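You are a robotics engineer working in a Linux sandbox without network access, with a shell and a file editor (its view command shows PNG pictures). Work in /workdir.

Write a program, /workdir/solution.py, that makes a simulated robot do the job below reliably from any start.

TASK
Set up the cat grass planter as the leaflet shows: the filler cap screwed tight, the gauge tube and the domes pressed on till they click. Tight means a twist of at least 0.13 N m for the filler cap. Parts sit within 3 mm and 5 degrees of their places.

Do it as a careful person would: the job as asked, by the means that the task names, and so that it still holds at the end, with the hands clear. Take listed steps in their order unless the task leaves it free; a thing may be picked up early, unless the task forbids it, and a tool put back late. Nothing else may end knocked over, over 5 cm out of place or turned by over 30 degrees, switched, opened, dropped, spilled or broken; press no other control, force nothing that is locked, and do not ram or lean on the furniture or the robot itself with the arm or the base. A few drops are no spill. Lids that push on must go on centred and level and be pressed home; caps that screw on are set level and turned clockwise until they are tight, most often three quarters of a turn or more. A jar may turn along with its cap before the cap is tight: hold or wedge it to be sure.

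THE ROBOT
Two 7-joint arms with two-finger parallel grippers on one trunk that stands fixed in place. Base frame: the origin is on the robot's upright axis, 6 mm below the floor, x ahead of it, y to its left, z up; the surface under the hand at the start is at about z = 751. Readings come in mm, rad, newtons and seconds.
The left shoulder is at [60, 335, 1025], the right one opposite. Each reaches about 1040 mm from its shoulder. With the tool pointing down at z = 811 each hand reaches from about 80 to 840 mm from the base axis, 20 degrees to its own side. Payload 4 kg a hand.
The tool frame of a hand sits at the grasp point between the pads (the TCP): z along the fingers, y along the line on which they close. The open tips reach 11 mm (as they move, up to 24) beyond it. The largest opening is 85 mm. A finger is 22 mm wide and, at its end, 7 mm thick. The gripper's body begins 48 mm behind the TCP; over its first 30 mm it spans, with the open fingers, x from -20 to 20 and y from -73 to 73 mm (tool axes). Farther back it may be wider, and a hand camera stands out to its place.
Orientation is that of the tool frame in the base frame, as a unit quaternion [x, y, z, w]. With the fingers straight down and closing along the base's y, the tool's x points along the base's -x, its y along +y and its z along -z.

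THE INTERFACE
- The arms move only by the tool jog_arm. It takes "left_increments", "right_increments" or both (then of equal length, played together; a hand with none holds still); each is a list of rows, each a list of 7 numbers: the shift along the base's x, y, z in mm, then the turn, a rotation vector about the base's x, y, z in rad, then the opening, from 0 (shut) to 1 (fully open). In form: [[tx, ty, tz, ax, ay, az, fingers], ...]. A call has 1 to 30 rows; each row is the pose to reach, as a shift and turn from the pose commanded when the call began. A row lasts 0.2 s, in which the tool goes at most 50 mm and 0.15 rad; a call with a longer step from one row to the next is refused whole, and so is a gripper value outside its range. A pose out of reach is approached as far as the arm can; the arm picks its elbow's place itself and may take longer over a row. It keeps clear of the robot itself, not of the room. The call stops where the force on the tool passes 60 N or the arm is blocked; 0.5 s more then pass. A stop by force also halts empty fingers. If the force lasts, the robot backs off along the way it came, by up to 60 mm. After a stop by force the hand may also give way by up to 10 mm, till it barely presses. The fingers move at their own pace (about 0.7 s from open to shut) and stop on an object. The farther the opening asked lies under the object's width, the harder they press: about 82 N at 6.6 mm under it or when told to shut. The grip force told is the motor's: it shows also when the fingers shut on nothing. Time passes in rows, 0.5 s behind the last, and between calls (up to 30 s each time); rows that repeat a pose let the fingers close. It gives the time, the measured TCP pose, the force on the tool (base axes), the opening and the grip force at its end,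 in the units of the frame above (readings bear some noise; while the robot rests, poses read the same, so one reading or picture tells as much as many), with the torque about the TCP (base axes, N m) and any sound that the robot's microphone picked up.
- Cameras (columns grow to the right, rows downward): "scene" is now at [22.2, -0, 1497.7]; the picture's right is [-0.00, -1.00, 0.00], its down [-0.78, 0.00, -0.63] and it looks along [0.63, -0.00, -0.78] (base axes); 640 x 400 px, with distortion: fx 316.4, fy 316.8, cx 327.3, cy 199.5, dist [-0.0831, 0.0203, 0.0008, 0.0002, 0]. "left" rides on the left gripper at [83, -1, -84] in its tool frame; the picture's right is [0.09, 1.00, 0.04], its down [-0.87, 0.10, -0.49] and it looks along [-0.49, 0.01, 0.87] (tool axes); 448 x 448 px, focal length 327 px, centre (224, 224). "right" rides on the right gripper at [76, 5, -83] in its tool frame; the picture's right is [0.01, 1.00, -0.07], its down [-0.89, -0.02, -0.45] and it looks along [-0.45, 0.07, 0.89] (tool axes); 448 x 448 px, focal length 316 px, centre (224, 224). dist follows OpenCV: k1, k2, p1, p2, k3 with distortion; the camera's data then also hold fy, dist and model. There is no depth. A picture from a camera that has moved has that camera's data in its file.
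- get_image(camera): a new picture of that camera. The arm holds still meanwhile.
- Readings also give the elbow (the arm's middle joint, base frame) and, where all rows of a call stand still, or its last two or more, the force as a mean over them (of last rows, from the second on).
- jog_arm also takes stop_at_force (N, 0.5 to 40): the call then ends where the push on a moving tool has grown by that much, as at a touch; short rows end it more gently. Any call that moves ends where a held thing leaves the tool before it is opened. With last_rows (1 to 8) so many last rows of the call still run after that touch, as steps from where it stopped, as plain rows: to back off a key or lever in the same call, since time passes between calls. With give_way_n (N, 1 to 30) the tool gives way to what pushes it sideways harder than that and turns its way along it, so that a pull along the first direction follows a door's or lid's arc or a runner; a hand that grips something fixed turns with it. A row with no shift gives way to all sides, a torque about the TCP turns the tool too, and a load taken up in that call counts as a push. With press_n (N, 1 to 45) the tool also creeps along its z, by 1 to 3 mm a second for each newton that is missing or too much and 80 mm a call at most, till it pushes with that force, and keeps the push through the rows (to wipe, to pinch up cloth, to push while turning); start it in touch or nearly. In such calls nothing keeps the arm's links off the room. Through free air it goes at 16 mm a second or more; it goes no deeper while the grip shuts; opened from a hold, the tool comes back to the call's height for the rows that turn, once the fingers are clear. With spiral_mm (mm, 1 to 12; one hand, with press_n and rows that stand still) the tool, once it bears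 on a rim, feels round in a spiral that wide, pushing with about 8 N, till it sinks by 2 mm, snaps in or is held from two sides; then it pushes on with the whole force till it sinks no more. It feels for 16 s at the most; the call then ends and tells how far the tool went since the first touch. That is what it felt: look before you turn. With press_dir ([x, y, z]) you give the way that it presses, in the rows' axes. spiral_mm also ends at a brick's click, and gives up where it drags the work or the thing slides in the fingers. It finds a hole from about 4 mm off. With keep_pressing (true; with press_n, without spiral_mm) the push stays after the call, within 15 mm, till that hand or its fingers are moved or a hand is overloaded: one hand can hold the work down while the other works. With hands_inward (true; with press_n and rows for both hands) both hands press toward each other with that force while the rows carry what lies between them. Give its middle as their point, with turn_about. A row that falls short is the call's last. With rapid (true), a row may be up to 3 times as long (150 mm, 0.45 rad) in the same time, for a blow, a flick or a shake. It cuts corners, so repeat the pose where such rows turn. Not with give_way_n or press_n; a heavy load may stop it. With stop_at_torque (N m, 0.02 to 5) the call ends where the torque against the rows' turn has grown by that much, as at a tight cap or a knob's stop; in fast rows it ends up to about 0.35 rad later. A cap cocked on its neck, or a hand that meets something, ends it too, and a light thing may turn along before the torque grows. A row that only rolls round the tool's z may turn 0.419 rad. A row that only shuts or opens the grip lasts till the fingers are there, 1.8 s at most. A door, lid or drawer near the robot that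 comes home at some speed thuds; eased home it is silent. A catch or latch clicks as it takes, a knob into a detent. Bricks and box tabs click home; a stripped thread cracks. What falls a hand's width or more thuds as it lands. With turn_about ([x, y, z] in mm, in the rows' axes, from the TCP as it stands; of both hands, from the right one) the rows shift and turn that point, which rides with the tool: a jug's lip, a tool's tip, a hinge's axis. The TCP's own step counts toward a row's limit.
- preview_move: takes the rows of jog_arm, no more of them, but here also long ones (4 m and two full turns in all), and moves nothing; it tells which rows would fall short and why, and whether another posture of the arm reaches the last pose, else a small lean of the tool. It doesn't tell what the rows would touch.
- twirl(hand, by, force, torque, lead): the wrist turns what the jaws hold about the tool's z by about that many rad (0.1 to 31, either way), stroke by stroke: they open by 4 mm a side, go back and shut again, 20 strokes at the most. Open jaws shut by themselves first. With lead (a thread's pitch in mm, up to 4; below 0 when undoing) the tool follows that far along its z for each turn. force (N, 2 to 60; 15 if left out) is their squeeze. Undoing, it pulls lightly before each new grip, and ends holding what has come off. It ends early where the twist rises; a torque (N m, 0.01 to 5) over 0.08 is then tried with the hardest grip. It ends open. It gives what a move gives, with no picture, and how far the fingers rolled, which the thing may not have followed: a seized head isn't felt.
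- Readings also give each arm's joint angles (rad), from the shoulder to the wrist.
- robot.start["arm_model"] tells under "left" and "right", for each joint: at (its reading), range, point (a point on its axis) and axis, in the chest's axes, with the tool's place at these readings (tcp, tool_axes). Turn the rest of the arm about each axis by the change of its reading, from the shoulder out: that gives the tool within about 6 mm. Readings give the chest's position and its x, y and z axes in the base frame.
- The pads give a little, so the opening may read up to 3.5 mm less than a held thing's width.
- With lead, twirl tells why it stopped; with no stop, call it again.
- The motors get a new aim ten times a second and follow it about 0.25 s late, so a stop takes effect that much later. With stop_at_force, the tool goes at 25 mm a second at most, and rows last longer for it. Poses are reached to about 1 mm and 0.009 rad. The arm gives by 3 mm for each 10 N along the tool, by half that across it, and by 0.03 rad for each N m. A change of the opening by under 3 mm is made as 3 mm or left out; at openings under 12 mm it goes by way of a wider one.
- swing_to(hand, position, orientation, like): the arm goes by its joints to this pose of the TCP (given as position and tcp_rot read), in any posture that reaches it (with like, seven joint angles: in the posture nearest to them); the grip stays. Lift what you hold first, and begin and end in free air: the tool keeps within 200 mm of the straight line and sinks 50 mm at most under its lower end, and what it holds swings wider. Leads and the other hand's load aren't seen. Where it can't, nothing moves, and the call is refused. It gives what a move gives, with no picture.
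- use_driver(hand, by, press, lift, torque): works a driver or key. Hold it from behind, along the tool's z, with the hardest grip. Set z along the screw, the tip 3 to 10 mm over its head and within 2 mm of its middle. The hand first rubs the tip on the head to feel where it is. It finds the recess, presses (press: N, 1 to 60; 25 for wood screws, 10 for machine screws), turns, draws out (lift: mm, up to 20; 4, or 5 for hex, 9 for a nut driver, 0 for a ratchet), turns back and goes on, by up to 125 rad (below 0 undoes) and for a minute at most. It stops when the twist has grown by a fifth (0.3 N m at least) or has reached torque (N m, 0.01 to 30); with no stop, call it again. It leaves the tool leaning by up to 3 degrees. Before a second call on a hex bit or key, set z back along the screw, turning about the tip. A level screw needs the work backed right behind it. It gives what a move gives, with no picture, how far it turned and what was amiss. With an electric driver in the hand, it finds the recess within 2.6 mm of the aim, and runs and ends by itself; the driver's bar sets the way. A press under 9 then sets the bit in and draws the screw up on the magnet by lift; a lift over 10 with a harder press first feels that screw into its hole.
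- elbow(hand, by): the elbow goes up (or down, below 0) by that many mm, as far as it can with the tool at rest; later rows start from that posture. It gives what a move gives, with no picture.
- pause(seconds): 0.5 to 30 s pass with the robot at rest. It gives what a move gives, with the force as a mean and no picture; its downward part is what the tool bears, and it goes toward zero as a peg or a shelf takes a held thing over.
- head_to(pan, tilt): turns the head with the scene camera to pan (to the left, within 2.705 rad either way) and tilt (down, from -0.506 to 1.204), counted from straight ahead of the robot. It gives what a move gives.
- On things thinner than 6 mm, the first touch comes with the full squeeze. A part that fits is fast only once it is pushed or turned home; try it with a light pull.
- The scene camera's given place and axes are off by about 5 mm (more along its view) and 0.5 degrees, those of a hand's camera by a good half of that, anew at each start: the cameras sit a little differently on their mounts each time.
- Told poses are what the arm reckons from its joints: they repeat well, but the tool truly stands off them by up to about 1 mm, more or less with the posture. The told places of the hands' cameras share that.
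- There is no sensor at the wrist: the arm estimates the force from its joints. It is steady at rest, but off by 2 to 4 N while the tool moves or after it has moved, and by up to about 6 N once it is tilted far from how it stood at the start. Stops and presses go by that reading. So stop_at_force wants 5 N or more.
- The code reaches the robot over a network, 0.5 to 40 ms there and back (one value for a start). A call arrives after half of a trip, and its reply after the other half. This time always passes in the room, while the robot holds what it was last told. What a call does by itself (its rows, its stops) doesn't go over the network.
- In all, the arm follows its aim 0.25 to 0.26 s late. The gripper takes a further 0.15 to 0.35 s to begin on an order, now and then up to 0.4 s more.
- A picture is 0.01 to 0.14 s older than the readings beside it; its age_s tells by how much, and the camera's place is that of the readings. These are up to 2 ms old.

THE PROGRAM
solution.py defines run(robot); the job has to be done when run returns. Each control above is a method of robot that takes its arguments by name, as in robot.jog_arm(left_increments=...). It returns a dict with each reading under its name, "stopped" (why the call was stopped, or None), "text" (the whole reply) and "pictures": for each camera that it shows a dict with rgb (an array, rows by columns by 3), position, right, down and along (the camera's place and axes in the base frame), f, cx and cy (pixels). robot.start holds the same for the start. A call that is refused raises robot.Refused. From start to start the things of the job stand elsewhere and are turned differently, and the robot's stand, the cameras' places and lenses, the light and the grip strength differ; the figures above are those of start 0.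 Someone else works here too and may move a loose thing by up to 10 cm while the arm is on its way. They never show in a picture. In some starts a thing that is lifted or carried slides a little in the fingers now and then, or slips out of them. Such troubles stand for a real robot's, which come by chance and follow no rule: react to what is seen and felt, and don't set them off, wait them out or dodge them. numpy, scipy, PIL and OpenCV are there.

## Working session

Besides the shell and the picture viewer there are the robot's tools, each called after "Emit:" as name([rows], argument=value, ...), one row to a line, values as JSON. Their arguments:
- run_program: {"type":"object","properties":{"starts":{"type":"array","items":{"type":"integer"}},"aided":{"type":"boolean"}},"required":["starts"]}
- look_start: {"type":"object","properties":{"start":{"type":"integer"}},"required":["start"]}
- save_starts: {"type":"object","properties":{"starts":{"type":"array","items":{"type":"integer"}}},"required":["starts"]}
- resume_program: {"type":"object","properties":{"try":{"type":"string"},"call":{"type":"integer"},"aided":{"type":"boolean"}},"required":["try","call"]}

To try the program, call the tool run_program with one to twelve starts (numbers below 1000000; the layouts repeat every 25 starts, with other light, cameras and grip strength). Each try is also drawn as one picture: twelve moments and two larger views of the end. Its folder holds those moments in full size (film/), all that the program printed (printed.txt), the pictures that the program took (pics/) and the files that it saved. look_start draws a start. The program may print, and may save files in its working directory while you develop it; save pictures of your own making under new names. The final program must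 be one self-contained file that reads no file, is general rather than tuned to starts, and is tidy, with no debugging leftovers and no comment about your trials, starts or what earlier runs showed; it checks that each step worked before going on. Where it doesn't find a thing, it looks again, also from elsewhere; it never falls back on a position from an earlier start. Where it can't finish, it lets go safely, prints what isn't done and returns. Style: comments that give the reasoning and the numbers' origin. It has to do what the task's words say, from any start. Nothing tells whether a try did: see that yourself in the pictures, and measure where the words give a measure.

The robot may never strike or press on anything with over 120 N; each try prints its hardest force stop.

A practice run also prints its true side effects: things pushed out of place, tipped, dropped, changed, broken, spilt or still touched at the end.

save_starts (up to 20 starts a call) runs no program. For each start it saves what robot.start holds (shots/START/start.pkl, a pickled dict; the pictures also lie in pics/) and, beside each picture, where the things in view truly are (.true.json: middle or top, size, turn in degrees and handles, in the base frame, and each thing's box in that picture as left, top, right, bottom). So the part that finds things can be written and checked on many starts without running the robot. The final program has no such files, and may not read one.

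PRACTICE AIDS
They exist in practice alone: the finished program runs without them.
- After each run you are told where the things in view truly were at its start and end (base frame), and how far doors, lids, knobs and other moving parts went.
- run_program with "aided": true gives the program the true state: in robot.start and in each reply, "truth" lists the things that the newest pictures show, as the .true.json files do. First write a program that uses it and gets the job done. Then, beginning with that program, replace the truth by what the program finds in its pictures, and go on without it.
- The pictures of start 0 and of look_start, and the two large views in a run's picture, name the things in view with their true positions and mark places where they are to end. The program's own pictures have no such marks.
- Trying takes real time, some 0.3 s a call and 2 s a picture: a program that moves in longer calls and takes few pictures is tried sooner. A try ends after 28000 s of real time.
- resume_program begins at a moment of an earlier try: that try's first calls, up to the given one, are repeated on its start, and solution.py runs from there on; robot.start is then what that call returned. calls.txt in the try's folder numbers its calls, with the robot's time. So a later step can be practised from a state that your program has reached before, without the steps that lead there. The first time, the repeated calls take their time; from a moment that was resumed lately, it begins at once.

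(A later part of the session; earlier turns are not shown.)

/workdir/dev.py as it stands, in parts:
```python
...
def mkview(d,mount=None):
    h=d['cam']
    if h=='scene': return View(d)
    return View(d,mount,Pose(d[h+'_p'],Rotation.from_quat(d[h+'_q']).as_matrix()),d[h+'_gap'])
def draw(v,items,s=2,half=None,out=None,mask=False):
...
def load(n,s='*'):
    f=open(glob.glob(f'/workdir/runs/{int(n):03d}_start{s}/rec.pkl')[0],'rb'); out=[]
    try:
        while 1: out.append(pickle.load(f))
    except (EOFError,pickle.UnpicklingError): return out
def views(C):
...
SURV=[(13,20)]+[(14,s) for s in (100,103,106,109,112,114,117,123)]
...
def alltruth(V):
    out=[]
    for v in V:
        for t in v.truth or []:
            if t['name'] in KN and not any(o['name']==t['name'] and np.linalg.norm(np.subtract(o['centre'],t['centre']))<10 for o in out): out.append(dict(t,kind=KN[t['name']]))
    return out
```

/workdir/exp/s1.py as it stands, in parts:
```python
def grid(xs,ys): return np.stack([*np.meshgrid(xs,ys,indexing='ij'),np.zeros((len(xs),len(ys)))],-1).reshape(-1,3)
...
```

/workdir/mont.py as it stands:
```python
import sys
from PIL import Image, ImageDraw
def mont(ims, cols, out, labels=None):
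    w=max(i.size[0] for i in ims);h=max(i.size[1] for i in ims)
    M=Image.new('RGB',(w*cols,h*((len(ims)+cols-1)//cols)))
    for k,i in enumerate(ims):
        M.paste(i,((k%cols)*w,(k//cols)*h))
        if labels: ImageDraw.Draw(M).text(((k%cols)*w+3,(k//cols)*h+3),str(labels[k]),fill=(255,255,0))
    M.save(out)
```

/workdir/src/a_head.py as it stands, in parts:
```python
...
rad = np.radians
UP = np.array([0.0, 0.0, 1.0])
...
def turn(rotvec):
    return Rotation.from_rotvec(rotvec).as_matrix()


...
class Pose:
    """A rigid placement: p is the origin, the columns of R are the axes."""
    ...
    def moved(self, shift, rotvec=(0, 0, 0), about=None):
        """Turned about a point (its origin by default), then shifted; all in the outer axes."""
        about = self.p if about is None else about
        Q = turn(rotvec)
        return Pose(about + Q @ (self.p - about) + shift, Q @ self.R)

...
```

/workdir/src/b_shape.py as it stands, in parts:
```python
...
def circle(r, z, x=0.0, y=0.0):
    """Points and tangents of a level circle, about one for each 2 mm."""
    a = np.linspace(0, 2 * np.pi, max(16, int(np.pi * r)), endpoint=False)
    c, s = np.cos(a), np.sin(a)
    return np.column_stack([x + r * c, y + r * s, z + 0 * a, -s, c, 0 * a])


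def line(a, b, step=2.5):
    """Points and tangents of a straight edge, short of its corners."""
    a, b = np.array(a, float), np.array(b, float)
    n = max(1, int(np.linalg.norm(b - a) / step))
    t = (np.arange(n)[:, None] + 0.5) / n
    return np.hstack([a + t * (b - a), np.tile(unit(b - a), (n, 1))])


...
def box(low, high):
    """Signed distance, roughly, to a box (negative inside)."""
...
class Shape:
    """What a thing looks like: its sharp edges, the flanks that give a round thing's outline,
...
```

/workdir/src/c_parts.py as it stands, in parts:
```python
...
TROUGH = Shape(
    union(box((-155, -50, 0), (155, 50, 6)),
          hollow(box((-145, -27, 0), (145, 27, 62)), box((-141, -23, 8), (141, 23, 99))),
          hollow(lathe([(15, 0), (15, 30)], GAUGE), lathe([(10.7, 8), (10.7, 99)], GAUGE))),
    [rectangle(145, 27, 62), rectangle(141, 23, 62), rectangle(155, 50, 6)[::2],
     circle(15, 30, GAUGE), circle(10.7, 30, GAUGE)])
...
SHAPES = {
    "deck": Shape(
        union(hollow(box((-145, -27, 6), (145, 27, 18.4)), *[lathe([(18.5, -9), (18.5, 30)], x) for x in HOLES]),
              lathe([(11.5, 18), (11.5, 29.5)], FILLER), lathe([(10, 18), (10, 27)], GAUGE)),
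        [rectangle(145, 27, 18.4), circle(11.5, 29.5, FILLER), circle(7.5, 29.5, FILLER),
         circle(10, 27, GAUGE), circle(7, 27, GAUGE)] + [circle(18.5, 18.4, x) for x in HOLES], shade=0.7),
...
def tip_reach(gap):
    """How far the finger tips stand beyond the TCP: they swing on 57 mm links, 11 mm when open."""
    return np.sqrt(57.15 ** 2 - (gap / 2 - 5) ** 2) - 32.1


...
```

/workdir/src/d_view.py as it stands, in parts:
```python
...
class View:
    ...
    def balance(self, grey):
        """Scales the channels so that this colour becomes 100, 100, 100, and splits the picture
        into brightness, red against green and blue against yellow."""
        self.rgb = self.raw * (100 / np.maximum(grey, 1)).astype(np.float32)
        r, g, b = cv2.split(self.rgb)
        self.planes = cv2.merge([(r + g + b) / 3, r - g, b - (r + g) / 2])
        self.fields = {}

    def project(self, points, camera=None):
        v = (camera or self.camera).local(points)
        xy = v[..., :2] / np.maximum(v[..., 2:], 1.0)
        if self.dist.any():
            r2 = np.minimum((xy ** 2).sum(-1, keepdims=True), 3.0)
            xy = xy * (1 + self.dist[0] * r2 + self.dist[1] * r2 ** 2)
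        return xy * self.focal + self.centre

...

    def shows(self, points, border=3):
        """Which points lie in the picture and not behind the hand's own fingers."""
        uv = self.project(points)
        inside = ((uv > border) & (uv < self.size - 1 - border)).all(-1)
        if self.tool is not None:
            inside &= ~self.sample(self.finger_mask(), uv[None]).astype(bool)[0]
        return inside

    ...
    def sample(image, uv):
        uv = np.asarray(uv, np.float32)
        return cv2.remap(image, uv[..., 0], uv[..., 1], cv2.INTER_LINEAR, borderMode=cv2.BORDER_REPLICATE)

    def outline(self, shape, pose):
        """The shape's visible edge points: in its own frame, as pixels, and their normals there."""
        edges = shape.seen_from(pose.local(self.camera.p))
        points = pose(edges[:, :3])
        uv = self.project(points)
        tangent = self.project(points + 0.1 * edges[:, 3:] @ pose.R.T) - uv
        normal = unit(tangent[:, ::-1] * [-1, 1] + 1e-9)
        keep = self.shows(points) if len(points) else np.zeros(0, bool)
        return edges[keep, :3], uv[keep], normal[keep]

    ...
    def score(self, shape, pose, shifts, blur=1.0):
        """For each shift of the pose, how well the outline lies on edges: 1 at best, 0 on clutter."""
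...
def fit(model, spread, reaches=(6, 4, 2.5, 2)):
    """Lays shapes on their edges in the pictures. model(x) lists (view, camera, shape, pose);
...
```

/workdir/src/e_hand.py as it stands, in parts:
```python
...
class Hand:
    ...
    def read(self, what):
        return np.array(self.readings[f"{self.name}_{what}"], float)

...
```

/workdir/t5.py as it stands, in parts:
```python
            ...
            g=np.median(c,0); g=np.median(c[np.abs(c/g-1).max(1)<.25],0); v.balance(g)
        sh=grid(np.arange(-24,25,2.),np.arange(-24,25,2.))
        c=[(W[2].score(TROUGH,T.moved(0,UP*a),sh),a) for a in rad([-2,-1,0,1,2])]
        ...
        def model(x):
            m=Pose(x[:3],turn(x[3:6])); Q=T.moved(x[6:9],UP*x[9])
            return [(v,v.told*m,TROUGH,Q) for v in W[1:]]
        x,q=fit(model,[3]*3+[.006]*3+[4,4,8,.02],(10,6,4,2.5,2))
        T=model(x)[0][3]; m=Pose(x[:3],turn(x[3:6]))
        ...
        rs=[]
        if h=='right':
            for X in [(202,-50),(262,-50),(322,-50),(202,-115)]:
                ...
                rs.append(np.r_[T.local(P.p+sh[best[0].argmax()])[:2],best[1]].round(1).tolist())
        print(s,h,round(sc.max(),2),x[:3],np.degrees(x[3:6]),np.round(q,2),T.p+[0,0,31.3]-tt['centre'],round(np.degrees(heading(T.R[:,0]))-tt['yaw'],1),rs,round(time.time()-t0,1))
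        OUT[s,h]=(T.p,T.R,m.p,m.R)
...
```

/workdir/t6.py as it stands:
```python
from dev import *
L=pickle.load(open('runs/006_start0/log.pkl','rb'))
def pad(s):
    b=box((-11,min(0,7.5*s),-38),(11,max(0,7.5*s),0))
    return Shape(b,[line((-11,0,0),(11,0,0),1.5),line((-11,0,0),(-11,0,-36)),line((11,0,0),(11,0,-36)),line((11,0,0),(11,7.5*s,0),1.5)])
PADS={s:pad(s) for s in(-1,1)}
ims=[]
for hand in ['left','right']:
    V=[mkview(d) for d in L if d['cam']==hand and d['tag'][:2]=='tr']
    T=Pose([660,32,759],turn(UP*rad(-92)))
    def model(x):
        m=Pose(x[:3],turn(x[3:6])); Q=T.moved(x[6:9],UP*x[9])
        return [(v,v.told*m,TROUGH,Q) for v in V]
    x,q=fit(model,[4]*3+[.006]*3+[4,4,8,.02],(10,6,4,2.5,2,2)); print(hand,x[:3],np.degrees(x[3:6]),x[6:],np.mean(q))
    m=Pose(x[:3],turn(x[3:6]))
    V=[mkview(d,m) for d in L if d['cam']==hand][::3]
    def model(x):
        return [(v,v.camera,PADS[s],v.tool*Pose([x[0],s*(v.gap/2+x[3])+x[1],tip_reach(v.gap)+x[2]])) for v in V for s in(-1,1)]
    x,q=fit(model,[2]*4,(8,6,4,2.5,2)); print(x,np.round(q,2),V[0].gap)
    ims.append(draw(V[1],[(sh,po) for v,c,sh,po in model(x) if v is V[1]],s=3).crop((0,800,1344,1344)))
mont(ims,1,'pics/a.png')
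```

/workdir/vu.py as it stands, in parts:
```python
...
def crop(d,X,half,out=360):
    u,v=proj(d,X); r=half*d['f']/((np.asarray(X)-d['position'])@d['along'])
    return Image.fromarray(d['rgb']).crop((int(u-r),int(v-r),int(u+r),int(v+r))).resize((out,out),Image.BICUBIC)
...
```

View /workdir/pics/a.png

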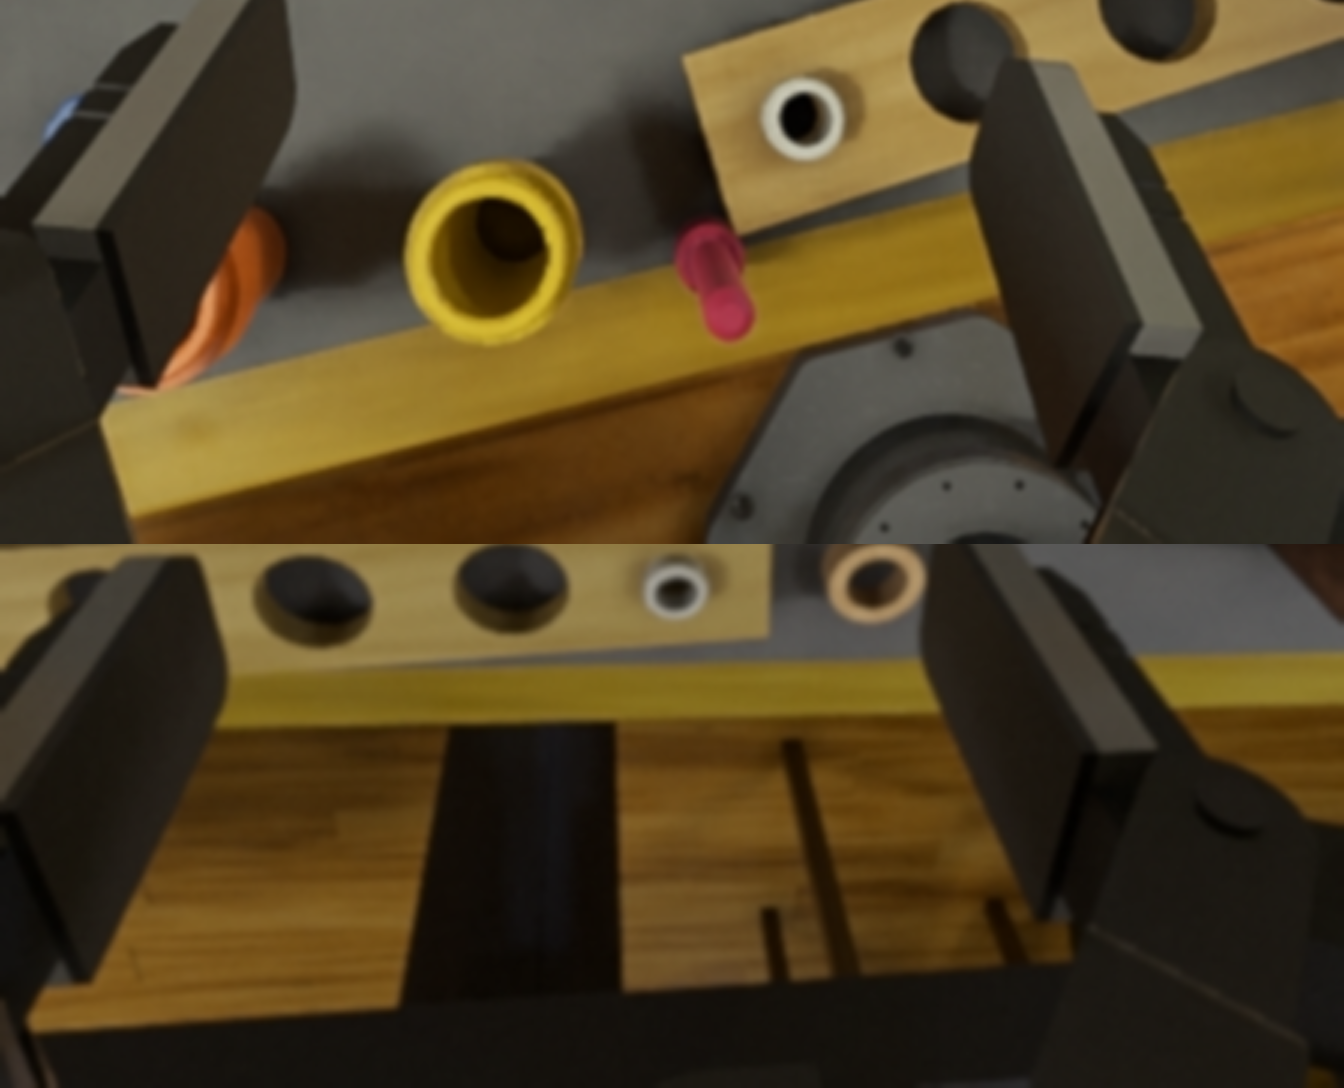

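```bash
cd /workdir && python3 - <<'EOF'
s=open('src/d_view.py').read()
s=s.replace('''    def shows(self, points, border=3):''','''    def shows(self, points, fingers_hide=True):''')
s=s.replace('''((uv > border) & (uv < self.size - 1 - border)).all(-1)
        if self.tool is not None:''','''((uv > 3) & (uv < self.size - 4)).all(-1)
        if self.tool and fingers_hide:''')
s=s.replace("self.shows(points) if len(points)","self.shows(points, shape not in PADS) if len(points)")
open('src/d_view.py','w').write(s)
s=open('t6.py').read()
s=s.replace("PADS={s:pad(s) for s in(-1,1)}","import dev\nPADS={s:pad(s) for s in(-1,1)}; dev.PADS=list(PADS.values())")
s=s.replace("[line((-11,0,0),(11,0,0),1.5),line((-11,0,0),(-11,0,-36)),line((11,0,0),(11,0,-36)),line((11,0,0),(11,7.5*s,0),1.5)]","[line((-8,0,0),(8,0,0),1.5),line((-11,0,-4),(-11,0,-35)),line((11,0,-4),(11,0,-35))]")
open('t6.py','w').write(s)
EOF
python3 t6.py
```

```text
left [-0.84 -0.88  2.71] [-0.29  0.4  -0.1 ] [-0.34 -0.42  0.3  -0.  ] 0.8851939837020917
[ 7.81  0.11 -7.08 -3.12] [0.89 0.66 0.87 0.9  0.92 0.86 0.98 0.66 0.84 0.6  0.89 0.95 0.64 0.84 0.9  0.79 0.92 0.84 0.58 0.84 0.84 0.96 0.99 0.55 0.98 0.87] 85.2
right [-1.89  2.38  4.83] [-0.16  0.1   0.07] [-0.17  0.47 -0.8   0.  ] 0.8554485028864371
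[ 4.72  0.2  -3.88 -2.16] [0.58 0.97 0.61 0.85 0.64 0.95 0.91 0.57 0.91 0.53 0.91 0.98 0.66 0.89 0.37 0.72] 85.2
```

View /workdir/pics/a.png

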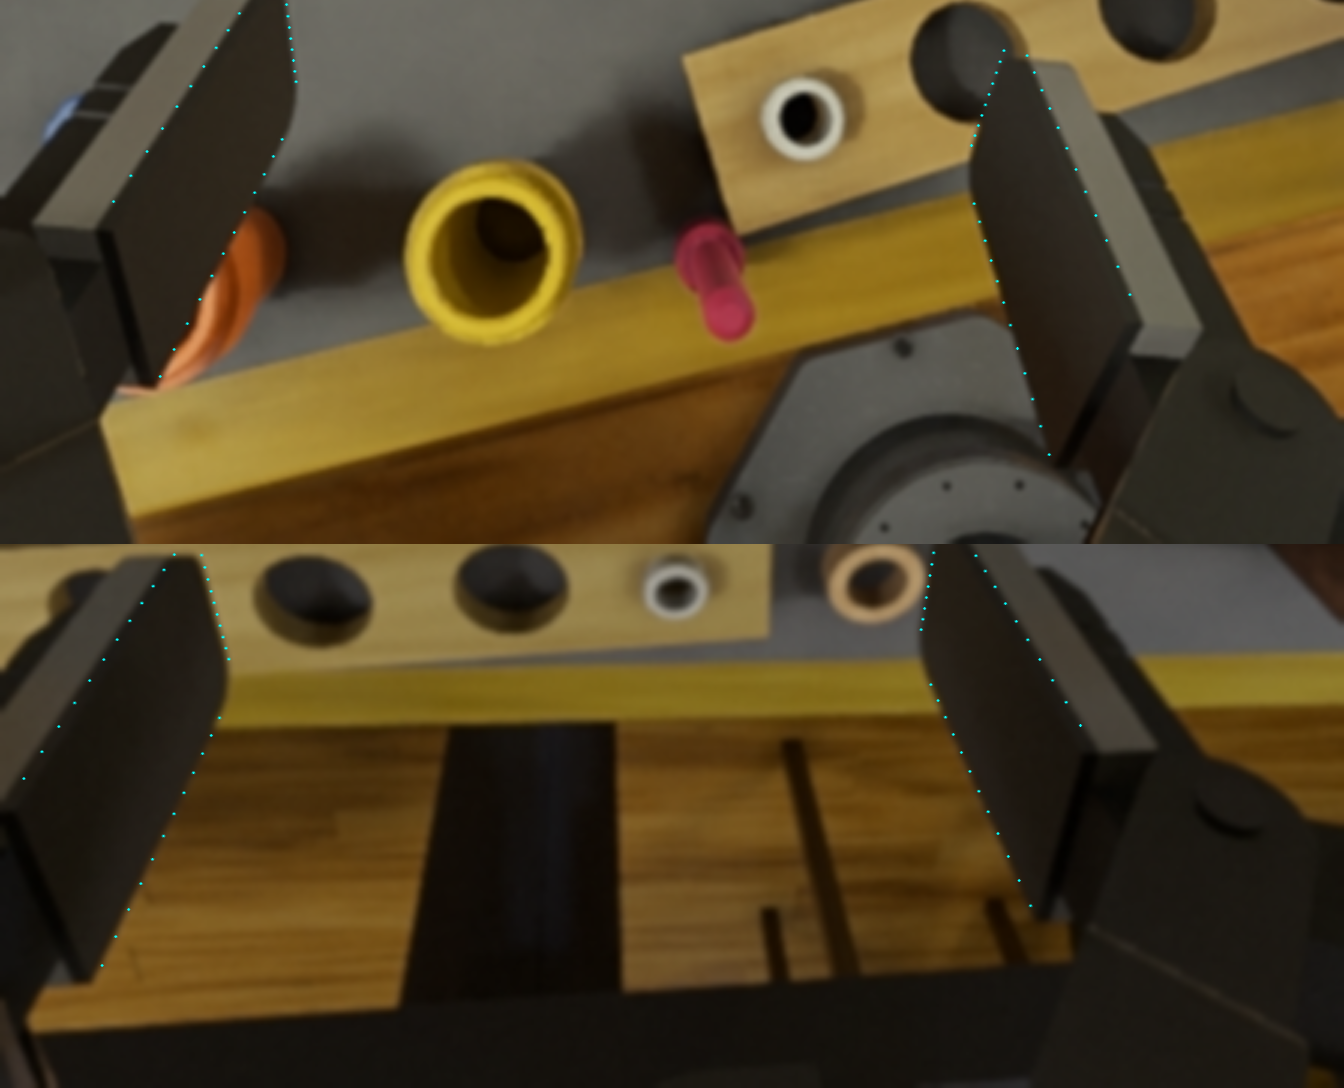

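```bash
cd /workdir && cat > t6.py <<'EOF'
from dev import *
import dev
L=pickle.load(open('runs/006_start0/log.pkl','rb'))
nb=lambda P: np.ones(P.shape[:-1])
E={'tip':Shape(nb,[line((-7,0,0),(7,0,0),1.)]),'side':Shape(nb,[line((0,0,-6),(0,0,-34),1.5)]),'tipo':Shape(nb,[line((0,-2.5,0),(0,2.5,0),.5)])}
dev.PADS=list(E.values())
ims=[]
for hand in ['left','right']:
    V=[mkview(d) for d in L if d['cam']==hand and d['tag'][:2]=='tr']
    T=Pose([660,32,759],turn(UP*rad(-92)))
    def model(x):
        m=Pose(x[:3],turn(x[3:6])); Q=T.moved(x[6:9],UP*x[9])
        return [(v,v.told*m,TROUGH,Q) for v in V]
    x,q=fit(model,[4]*3+[.006]*3+[4,4,8,.02],(10,6,4,2.5,2,2)); print(hand,x[:3],np.degrees(x[3:6]),x[6:],np.mean(q))
    m=Pose(x[:3],turn(x[3:6]))
    V=[mkview(d,m) for d in L if d['cam']==hand][::2]
    def model(x):
        o=[]
        for v in V:
            for k,s in enumerate((-1,1)):
                y=x[6*k:]; g=s*42.6; t=tip_reach(85.2)
                for sh,p in [('tip',[0,g,t+y[0]]),('side',[-11+y[1],g,t]),('side',[11+y[2],g,t]),('side',[11+y[2],g+s*(7+y[3]),t]),('tipo',[11+y[2],g+s*3.5,t+y[4]]),('tipo',[11+y[2],g+s*3.5,t-37+y[5]])]:
                    o.append((v,v.camera,E[sh],v.tool*Pose(p)))
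        return o
    x,q=fit(model,[2]*12,(6,5,4,2.5,2)); print(x.reshape(2,6),np.reshape(q,(-1,12)).mean(0))
    ims.append(draw(V[1],[(sh,po) for v,c,sh,po in model(x) if v is V[1]],s=2).crop((0,480,896,896)))
mont(ims,1,'pics/a.png')
EOF
python3 t6.py
```

```text
left [-0.84 -0.88  2.71] [-0.29  0.4  -0.1 ] [-0.34 -0.42  0.3  -0.  ] 0.8851939837020917
[[ 0.05  0.4   2.81 -2.01 -6.19 -2.25]
 [-0.74  1.21  3.24 -2.02 -6.59 -2.53]] [0.69 0.84 0.88 0.85 0.38 0.4  0.65 0.74 0.85 0.81 0.35 0.36]
right [-1.89  2.38  4.83] [-0.16  0.1   0.07] [-0.17  0.47 -0.8   0.  ] 0.8554485028864371
[[ 0.59  0.14  1.75 -1.92 -5.04  0.  ]
 [ 0.76  0.26  2.06 -1.86 -5.26 -1.22]] [0.65 0.76 0.72 0.49 0.25 0.   0.63 0.87 0.88 0.82 0.24 0.29]
```

View /workdir/pics/a.png

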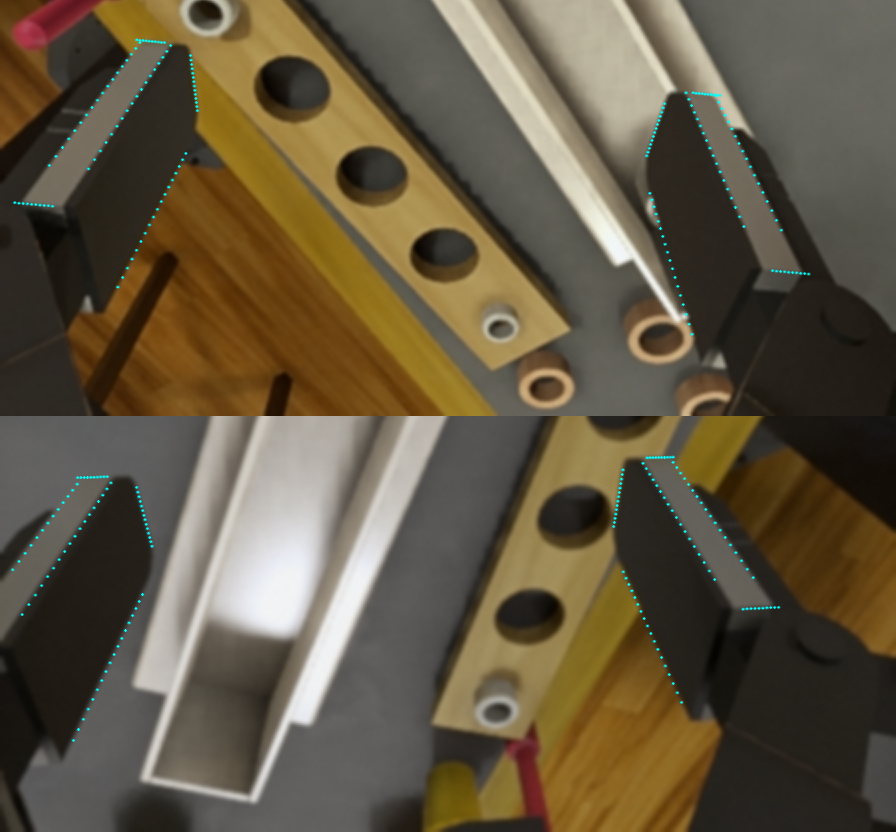

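```bash
cd /workdir && cat >> src/c_parts.py <<'EOF'


def open_pads():
    """The edges that the hand's own camera sees on its wide open fingers, in the tool frame:
    tip and far side of each rubber pad, and the lit flank behind its 1.5 mm of rubber."""
    g, tip, edges = 42.6, tip_reach(85.2), []
    for s in -1, 1:
        edges += [line((-7, s * g, tip), (7, s * g, tip), 2), line((11, s * g, tip - 2.5), (11, s * (g + 6), tip - 2.5), 1)]
        edges += [line((x, s * y, tip - 6), (x, s * y, tip - 34), 4) for x, y in ((-11, g), (11, g + 1.5), (11, g + 6.8))]
    return Shape(box((0, 0, 0), (0, 0, 0)), edges)


PADS = open_pads()
EOF
sed -i 's/shape not in PADS/shape is not PADS/' src/d_view.py
python3 - <<'EOF'
s=open('/workdir/t5.py').read()
s=s.replace("return [(v,v.told*m,TROUGH,Q) for v in W[1:]]","return [(v,v.told*m,TROUGH,Q) for v in W[1:]]+[(v,v.told*m,PADS,v.tool) for v in W]")
s=s.replace("        sh=grid(np.arange(-24","""        sh=np.stack(np.meshgrid(*[np.arange(-7,7.1,.7)]*2,np.arange(-12,12.1,1.5)),-1).reshape(-1,3)
        sc=sum(v.score(PADS,v.tool,-sh@v.told.R.T) for v in W)/len(W); m0=Pose(sh[sc.argmax()]); ps=sc.max()
        for v in W: v.camera=v.told*m0
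        sh=grid(np.arange(-24""")
s=s.replace("m=Pose(x[:3],turn(x[3:6]))","m=m0.moved(x[:3],x[3:6])")
s=s.replace("if h=='right':","if 0:").replace("print(s,h,round(sc.max(),2),x[:3]","print(s,h,round(ps,2),m0.p,m.p").replace("np.round(q,2)","np.round(np.mean(q[:4]),2),np.round(np.mean(q[4:]),2)").replace("(10,6,4,2.5,2)","(7,5,4,2.5,2)")
open('/workdir/t5.py','w').write(s)
EOF
python3 t5.py
```

```text
20 left 0.87 [-0.7 -2.1  4.5] [-0.91 -1.52  4.69] [0.09 0.25 0.01] 0.91 0.85 [-0.21  0.27 -0.54] -0.2 [] 0.5
20 right 0.9 [ 1.4 -1.4  1.5] [ 1.56 -1.14  1.6 ] [ 0.03 -0.15  0.02] 0.93 0.87 [ 0.52 -2.01  0.51] -0.4 [] 0.5
100 left 0.86 [-2.8  0.7 -3. ] [-2.5   0.7  -3.49] [-0.18 -0.28 -0.11] 0.91 0.87 [-0.79 -0.6  -0.16] -0.2 [] 0.4
100 right 0.89 [2.1 0.  0. ] [ 2.04 -0.19  0.66] [-0.   -0.01 -0.09] 0.89 0.82 [-0.47  0.33 -0.43] 0.1 [] 0.4
103 left 0.87 [-1.4  0.7 -3. ] [-1.97  0.7  -3.78] [-0.06  0.14 -0.07] 0.88 0.81 [ 0.15  0.37 -0.84] 0.2 [] 0.4
103 right 0.89 [2.8 0.7 1.5] [2.03 1.04 1.43] [-0.09  0.44  0.16] 0.85 0.73 [ 0.9  -1.7  -0.73] 0.2 [] 0.4
106 left 0.84 [-1.4  1.4  3. ] [-0.58  1.    2.86] [-0.08 -0.18  0.2 ] 0.88 0.73 [ 0.42 -0.28 -0.99] 0.0 [] 0.4
106 right 0.89 [-0.7 -2.8  3. ] [-1.18 -2.66  2.05] [ 0.22  0.07 -0.03] 0.92 0.85 [-0.73  1.2  -1.28] 0.4 [] 0.4
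109 left 0.86 [-2.1  0.7  4.5] [-1.34  0.64  4.34] [-0.03 -0.07 -0.01] 0.91 0.5 [-0.64  0.03 -1.17] -0.3 [] 0.4
109 right 0.88 [ 0.  0. -9.] [-0.75  0.06 -9.41] [-0.14  0.25 -0.29] 0.92 0.73 [ 0.11 -0.09  0.57] -0.3 [] 0.4
112 left 0.89 [2.8 0.  1.5] [ 2.83 -0.86  1.34] [-0.5   0.1  -0.09] 0.92 0.84 [ 0.31  0.38 -1.27] -0.0 [] 0.4
112 right 0.88 [1.4 1.4 0. ] [1.19 1.09 0.11] [-0.03 -0.04 -0.08] 0.9 0.73 [-0.09 -0.03 -0.85] -0.0 [] 0.4
114 left 0.84 [-2.1  0.7 -3. ] [-2.51  0.78 -3.72] [-0.2   0.12  0.12] 0.92 0.75 [ 0.06  0.24 -1.38] -0.1 [] 0.4
114 right 0.86 [0.  0.7 4.5] [-0.57  0.54  4.14] [-0.12 -0.01 -0.45] 0.89 0.65 [-0.63  0.46 -0.28] 0.1 [] 0.4
117 left 0.88 [-0.7 -0.7  0. ] [-0.52 -0.8   0.27] [-0.05  0.09  0.09] 0.95 0.76 [-0.39 -0.63 -0.57] 0.4 [] 0.4
117 right 0.93 [ 2.1 -0.7  0. ] [ 2.19 -0.46 -1.02] [0.13 0.03 0.05] 0.92 0.86 [ 0.38 -0.37  0.27] 0.5 [] 0.4
123 left 0.87 [-2.1  0.7  1.5] [-2.53  0.34  1.84] [-0.24  0.12 -0.3 ] 0.89 0.75 [-0.35  0.72 -1.74] 0.4 [] 0.4
123 right 0.9 [ 0.7 -0.7  4.5] [ 0.28 -0.18  3.89] [ 0.17  0.22 -0.04] 0.92 0.77 [-0.61 -0.21 -0.72] 0.3 [] 0.4
```

```bash
cd /workdir && cat >> dev.py <<'EOF'
def survey_views(n,s):
    CAL=pickle.load(open('/workdir/cal.pkl','rb')); V=views(load(n,s))[1:]
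    for v in V:
        p,R,mp,mR=CAL[s,v.cam]; T=Pose(p,R); v.camera=v.told*Pose(mp,mR)
        P=T(np.stack([*np.meshgrid(np.arange(-390,391,20.),np.arange(-150,151,20.),[0])],-1).reshape(-1,3)); P=P[v.shows(P)]
        c=v.sample(v.raw,v.project(P)[None])[0]
        g=np.median(c,0); g=np.median(c[np.abs(c/g-1).max(1)<.25],0); v.balance(g); v.grey=g
    return V,T
EOF
cat > t7.py <<'EOF'
from dev import *
import collections
R=collections.defaultdict(list); ims=collections.defaultdict(list)
for n,s in SURV:
    V,T=survey_views(n,s); print(s,V[0].grey,V[5].grey)
    for t in alltruth(V):
        if t['kind'] in('trough','deck'): continue
        got=0
        for v in [V[i] for i in(0,1,5,6)]:
            c=np.array(t['centre'])[None]
            if v.shows(c)[0]:
                R[t['kind']].append(v.sample(v.rgb,v.project(c)[None])[0,0])
                u=v.project(c)[0]
                if not got and min(u)>30 and max(u)<418: ims[t['kind']].append(Image.fromarray((v.rgb*1.1).clip(0,255).astype(np.uint8)).crop((int(u[0]-32),int(u[1]-32),int(u[0]+32),int(u[1]+32))).resize((128,128),Image.BICUBIC)); got=1
for k,c in R.items():
    c=np.array(c); print(k,len(c),np.percentile(c,[5,50,95],axis=0).round().tolist())
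mont(ims['dome']+ims['tube']+ims['cap']+ims['float']+ims['pellet'][::3]+ims['pot'][:9],9,'pics/a.png')
EOF
python3 t7.py
```

```text
20 [122.22 107.8  104.8 ] [130.93 131.99 112.39]
100 [115.57 108.86 101.97] [102.5   98.81  86.88]
103 [136.33 142.61 124.05] [125.34 121.77 109.16]
106 [103.89  99.72  93.74] [107.53 102.68  96.25]
109 [119.55 123.08 115.69] [102.75  98.48  92.6 ]
112 [130.76 132.03 115.53] [130.48 129.64 112.71]
114 [110.16 117.06 110.12] [88.08 83.74 72.21]
117 [97.76 98.54 92.74] [93.68 90.13 81.73]
123 [130.95 124.76 120.07] [113.11 115.08 100.49]
float 18 [[103.0, 30.0, 11.0], [125.0, 40.0, 26.0], [163.0, 59.0, 39.0]]
pot 53 [[2.0, 4.0, 0.0], [22.0, 9.0, 1.0], [74.0, 66.0, 31.0]]
pellet 54 [[55.0, 34.0, 20.0], [94.0, 68.0, 38.0], [187.0, 166.0, 121.0]]
cap 18 [[53.0, 91.0, 132.0], [72.0, 106.0, 159.0], [119.0, 146.0, 223.0]]
tube 18 [[71.0, 92.0, 98.0], [80.0, 101.0, 115.0], [95.0, 117.0, 128.0]]
dome 54 [[86.0, 100.0, 84.0], [96.0, 110.0, 94.0], [124.0, 134.0, 108.0]]
```

View /workdir/pics/a.png

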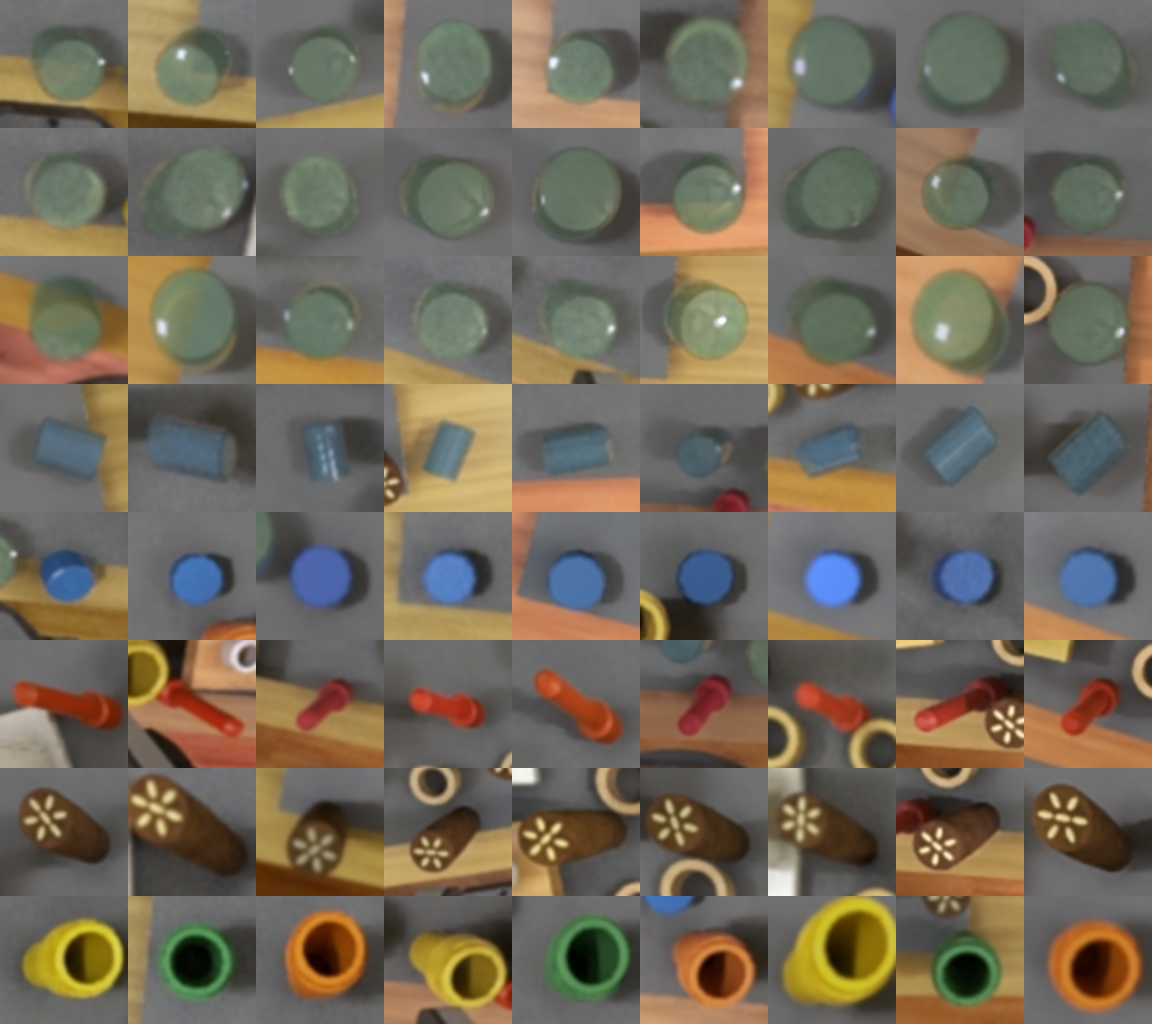

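```bash
cd /workdir && cat > t7.py <<'EOF'
from dev import *
import collections,colorsys
R=collections.defaultdict(list)
def skin(sh):
    r,z=sh.profile.T; zs=np.linspace(3,z[-1]-2,5)
    return np.vstack([circle(np.interp(h,z,r)-2.5,h)[::max(1,int(np.interp(h,z,r)/3)),:3] for h in zs])
for n,s in SURV:
    V,T=survey_views(n,s)
    for t in alltruth(V):
        k=t['kind']
        if k in('trough','deck'): continue
        for v in [V[i] for i in(0,1,5,6)]:
            c=np.array(t['centre'])
            P=skin(SHAPES[k])+c-[0,0,t['size'][2]/2]
            if t['tilt']>30: P=c+np.random.randn(20,3)*3
            if v.shows(P).all():
                hsv=v.sample(cv2.cvtColor(v.rgb,cv2.COLOR_RGB2HSV),np.round(v.project(P))[None])[0]; hsv[:,0]=(hsv[:,0]+60)%360-60
                m=np.median(hsv,0); kk=k if k!='pot' else 'pot%d'%np.digitize(m[0],[38,80])
                R[kk].append(np.r_[m,np.percentile(hsv,20,axis=0),np.percentile(hsv,80,axis=0)])
for k,c in sorted(R.items()):
    c=np.array(c); print(k,len(c),'median',c[:,:3].min(0),c[:,:3].max(0),'low',np.percentile(c[:,3:6],5,axis=0),'high',np.percentile(c[:,6:],95,axis=0))
EOF
python3 t7.py
```

```text
cap 18 median [214.06   0.39 115.34] [225.53   0.63 209.8 ] low [213.63   0.37  89.54] high [225.28   0.63 222.22]
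dome 51 median [65.86  0.12 89.05] [126.57   0.29 136.84] low [59.04  0.11 73.57] high [130.36   0.33 135.29]
float 15 median [-3.13  0.66 91.83] [ 16.74   0.91 168.72] low [-3.54  0.64 80.73] high [ 17.04   0.91 175.07]
pellet 54 median [23.27  0.44 44.69] [ 35.2    0.69 111.11] low [22.89  0.37 41.51] high [ 39.81   0.7  155.73]
pot0 17 median [ 18.79   0.61 132.99] [ 32.47   0.83 201.79] low [16.52  0.56 70.7 ] high [ 33.01   0.98 220.41]
pot1 16 median [41.53  0.56 97.37] [ 54.67   0.82 213.11] low [38.57  0.48 68.74] high [ 55.65   0.97 229.01]
pot2 14 median [112.6    0.36  61.96] [128.28   0.53 117.41] low [104.58   0.29  23.9 ] high [130.28   0.66 144.78]
tube 18 median [192.41   0.18  86.13] [207.09   0.37 139.76] low [188.16   0.12  71.97] high [208.08   0.37 144.59]
```

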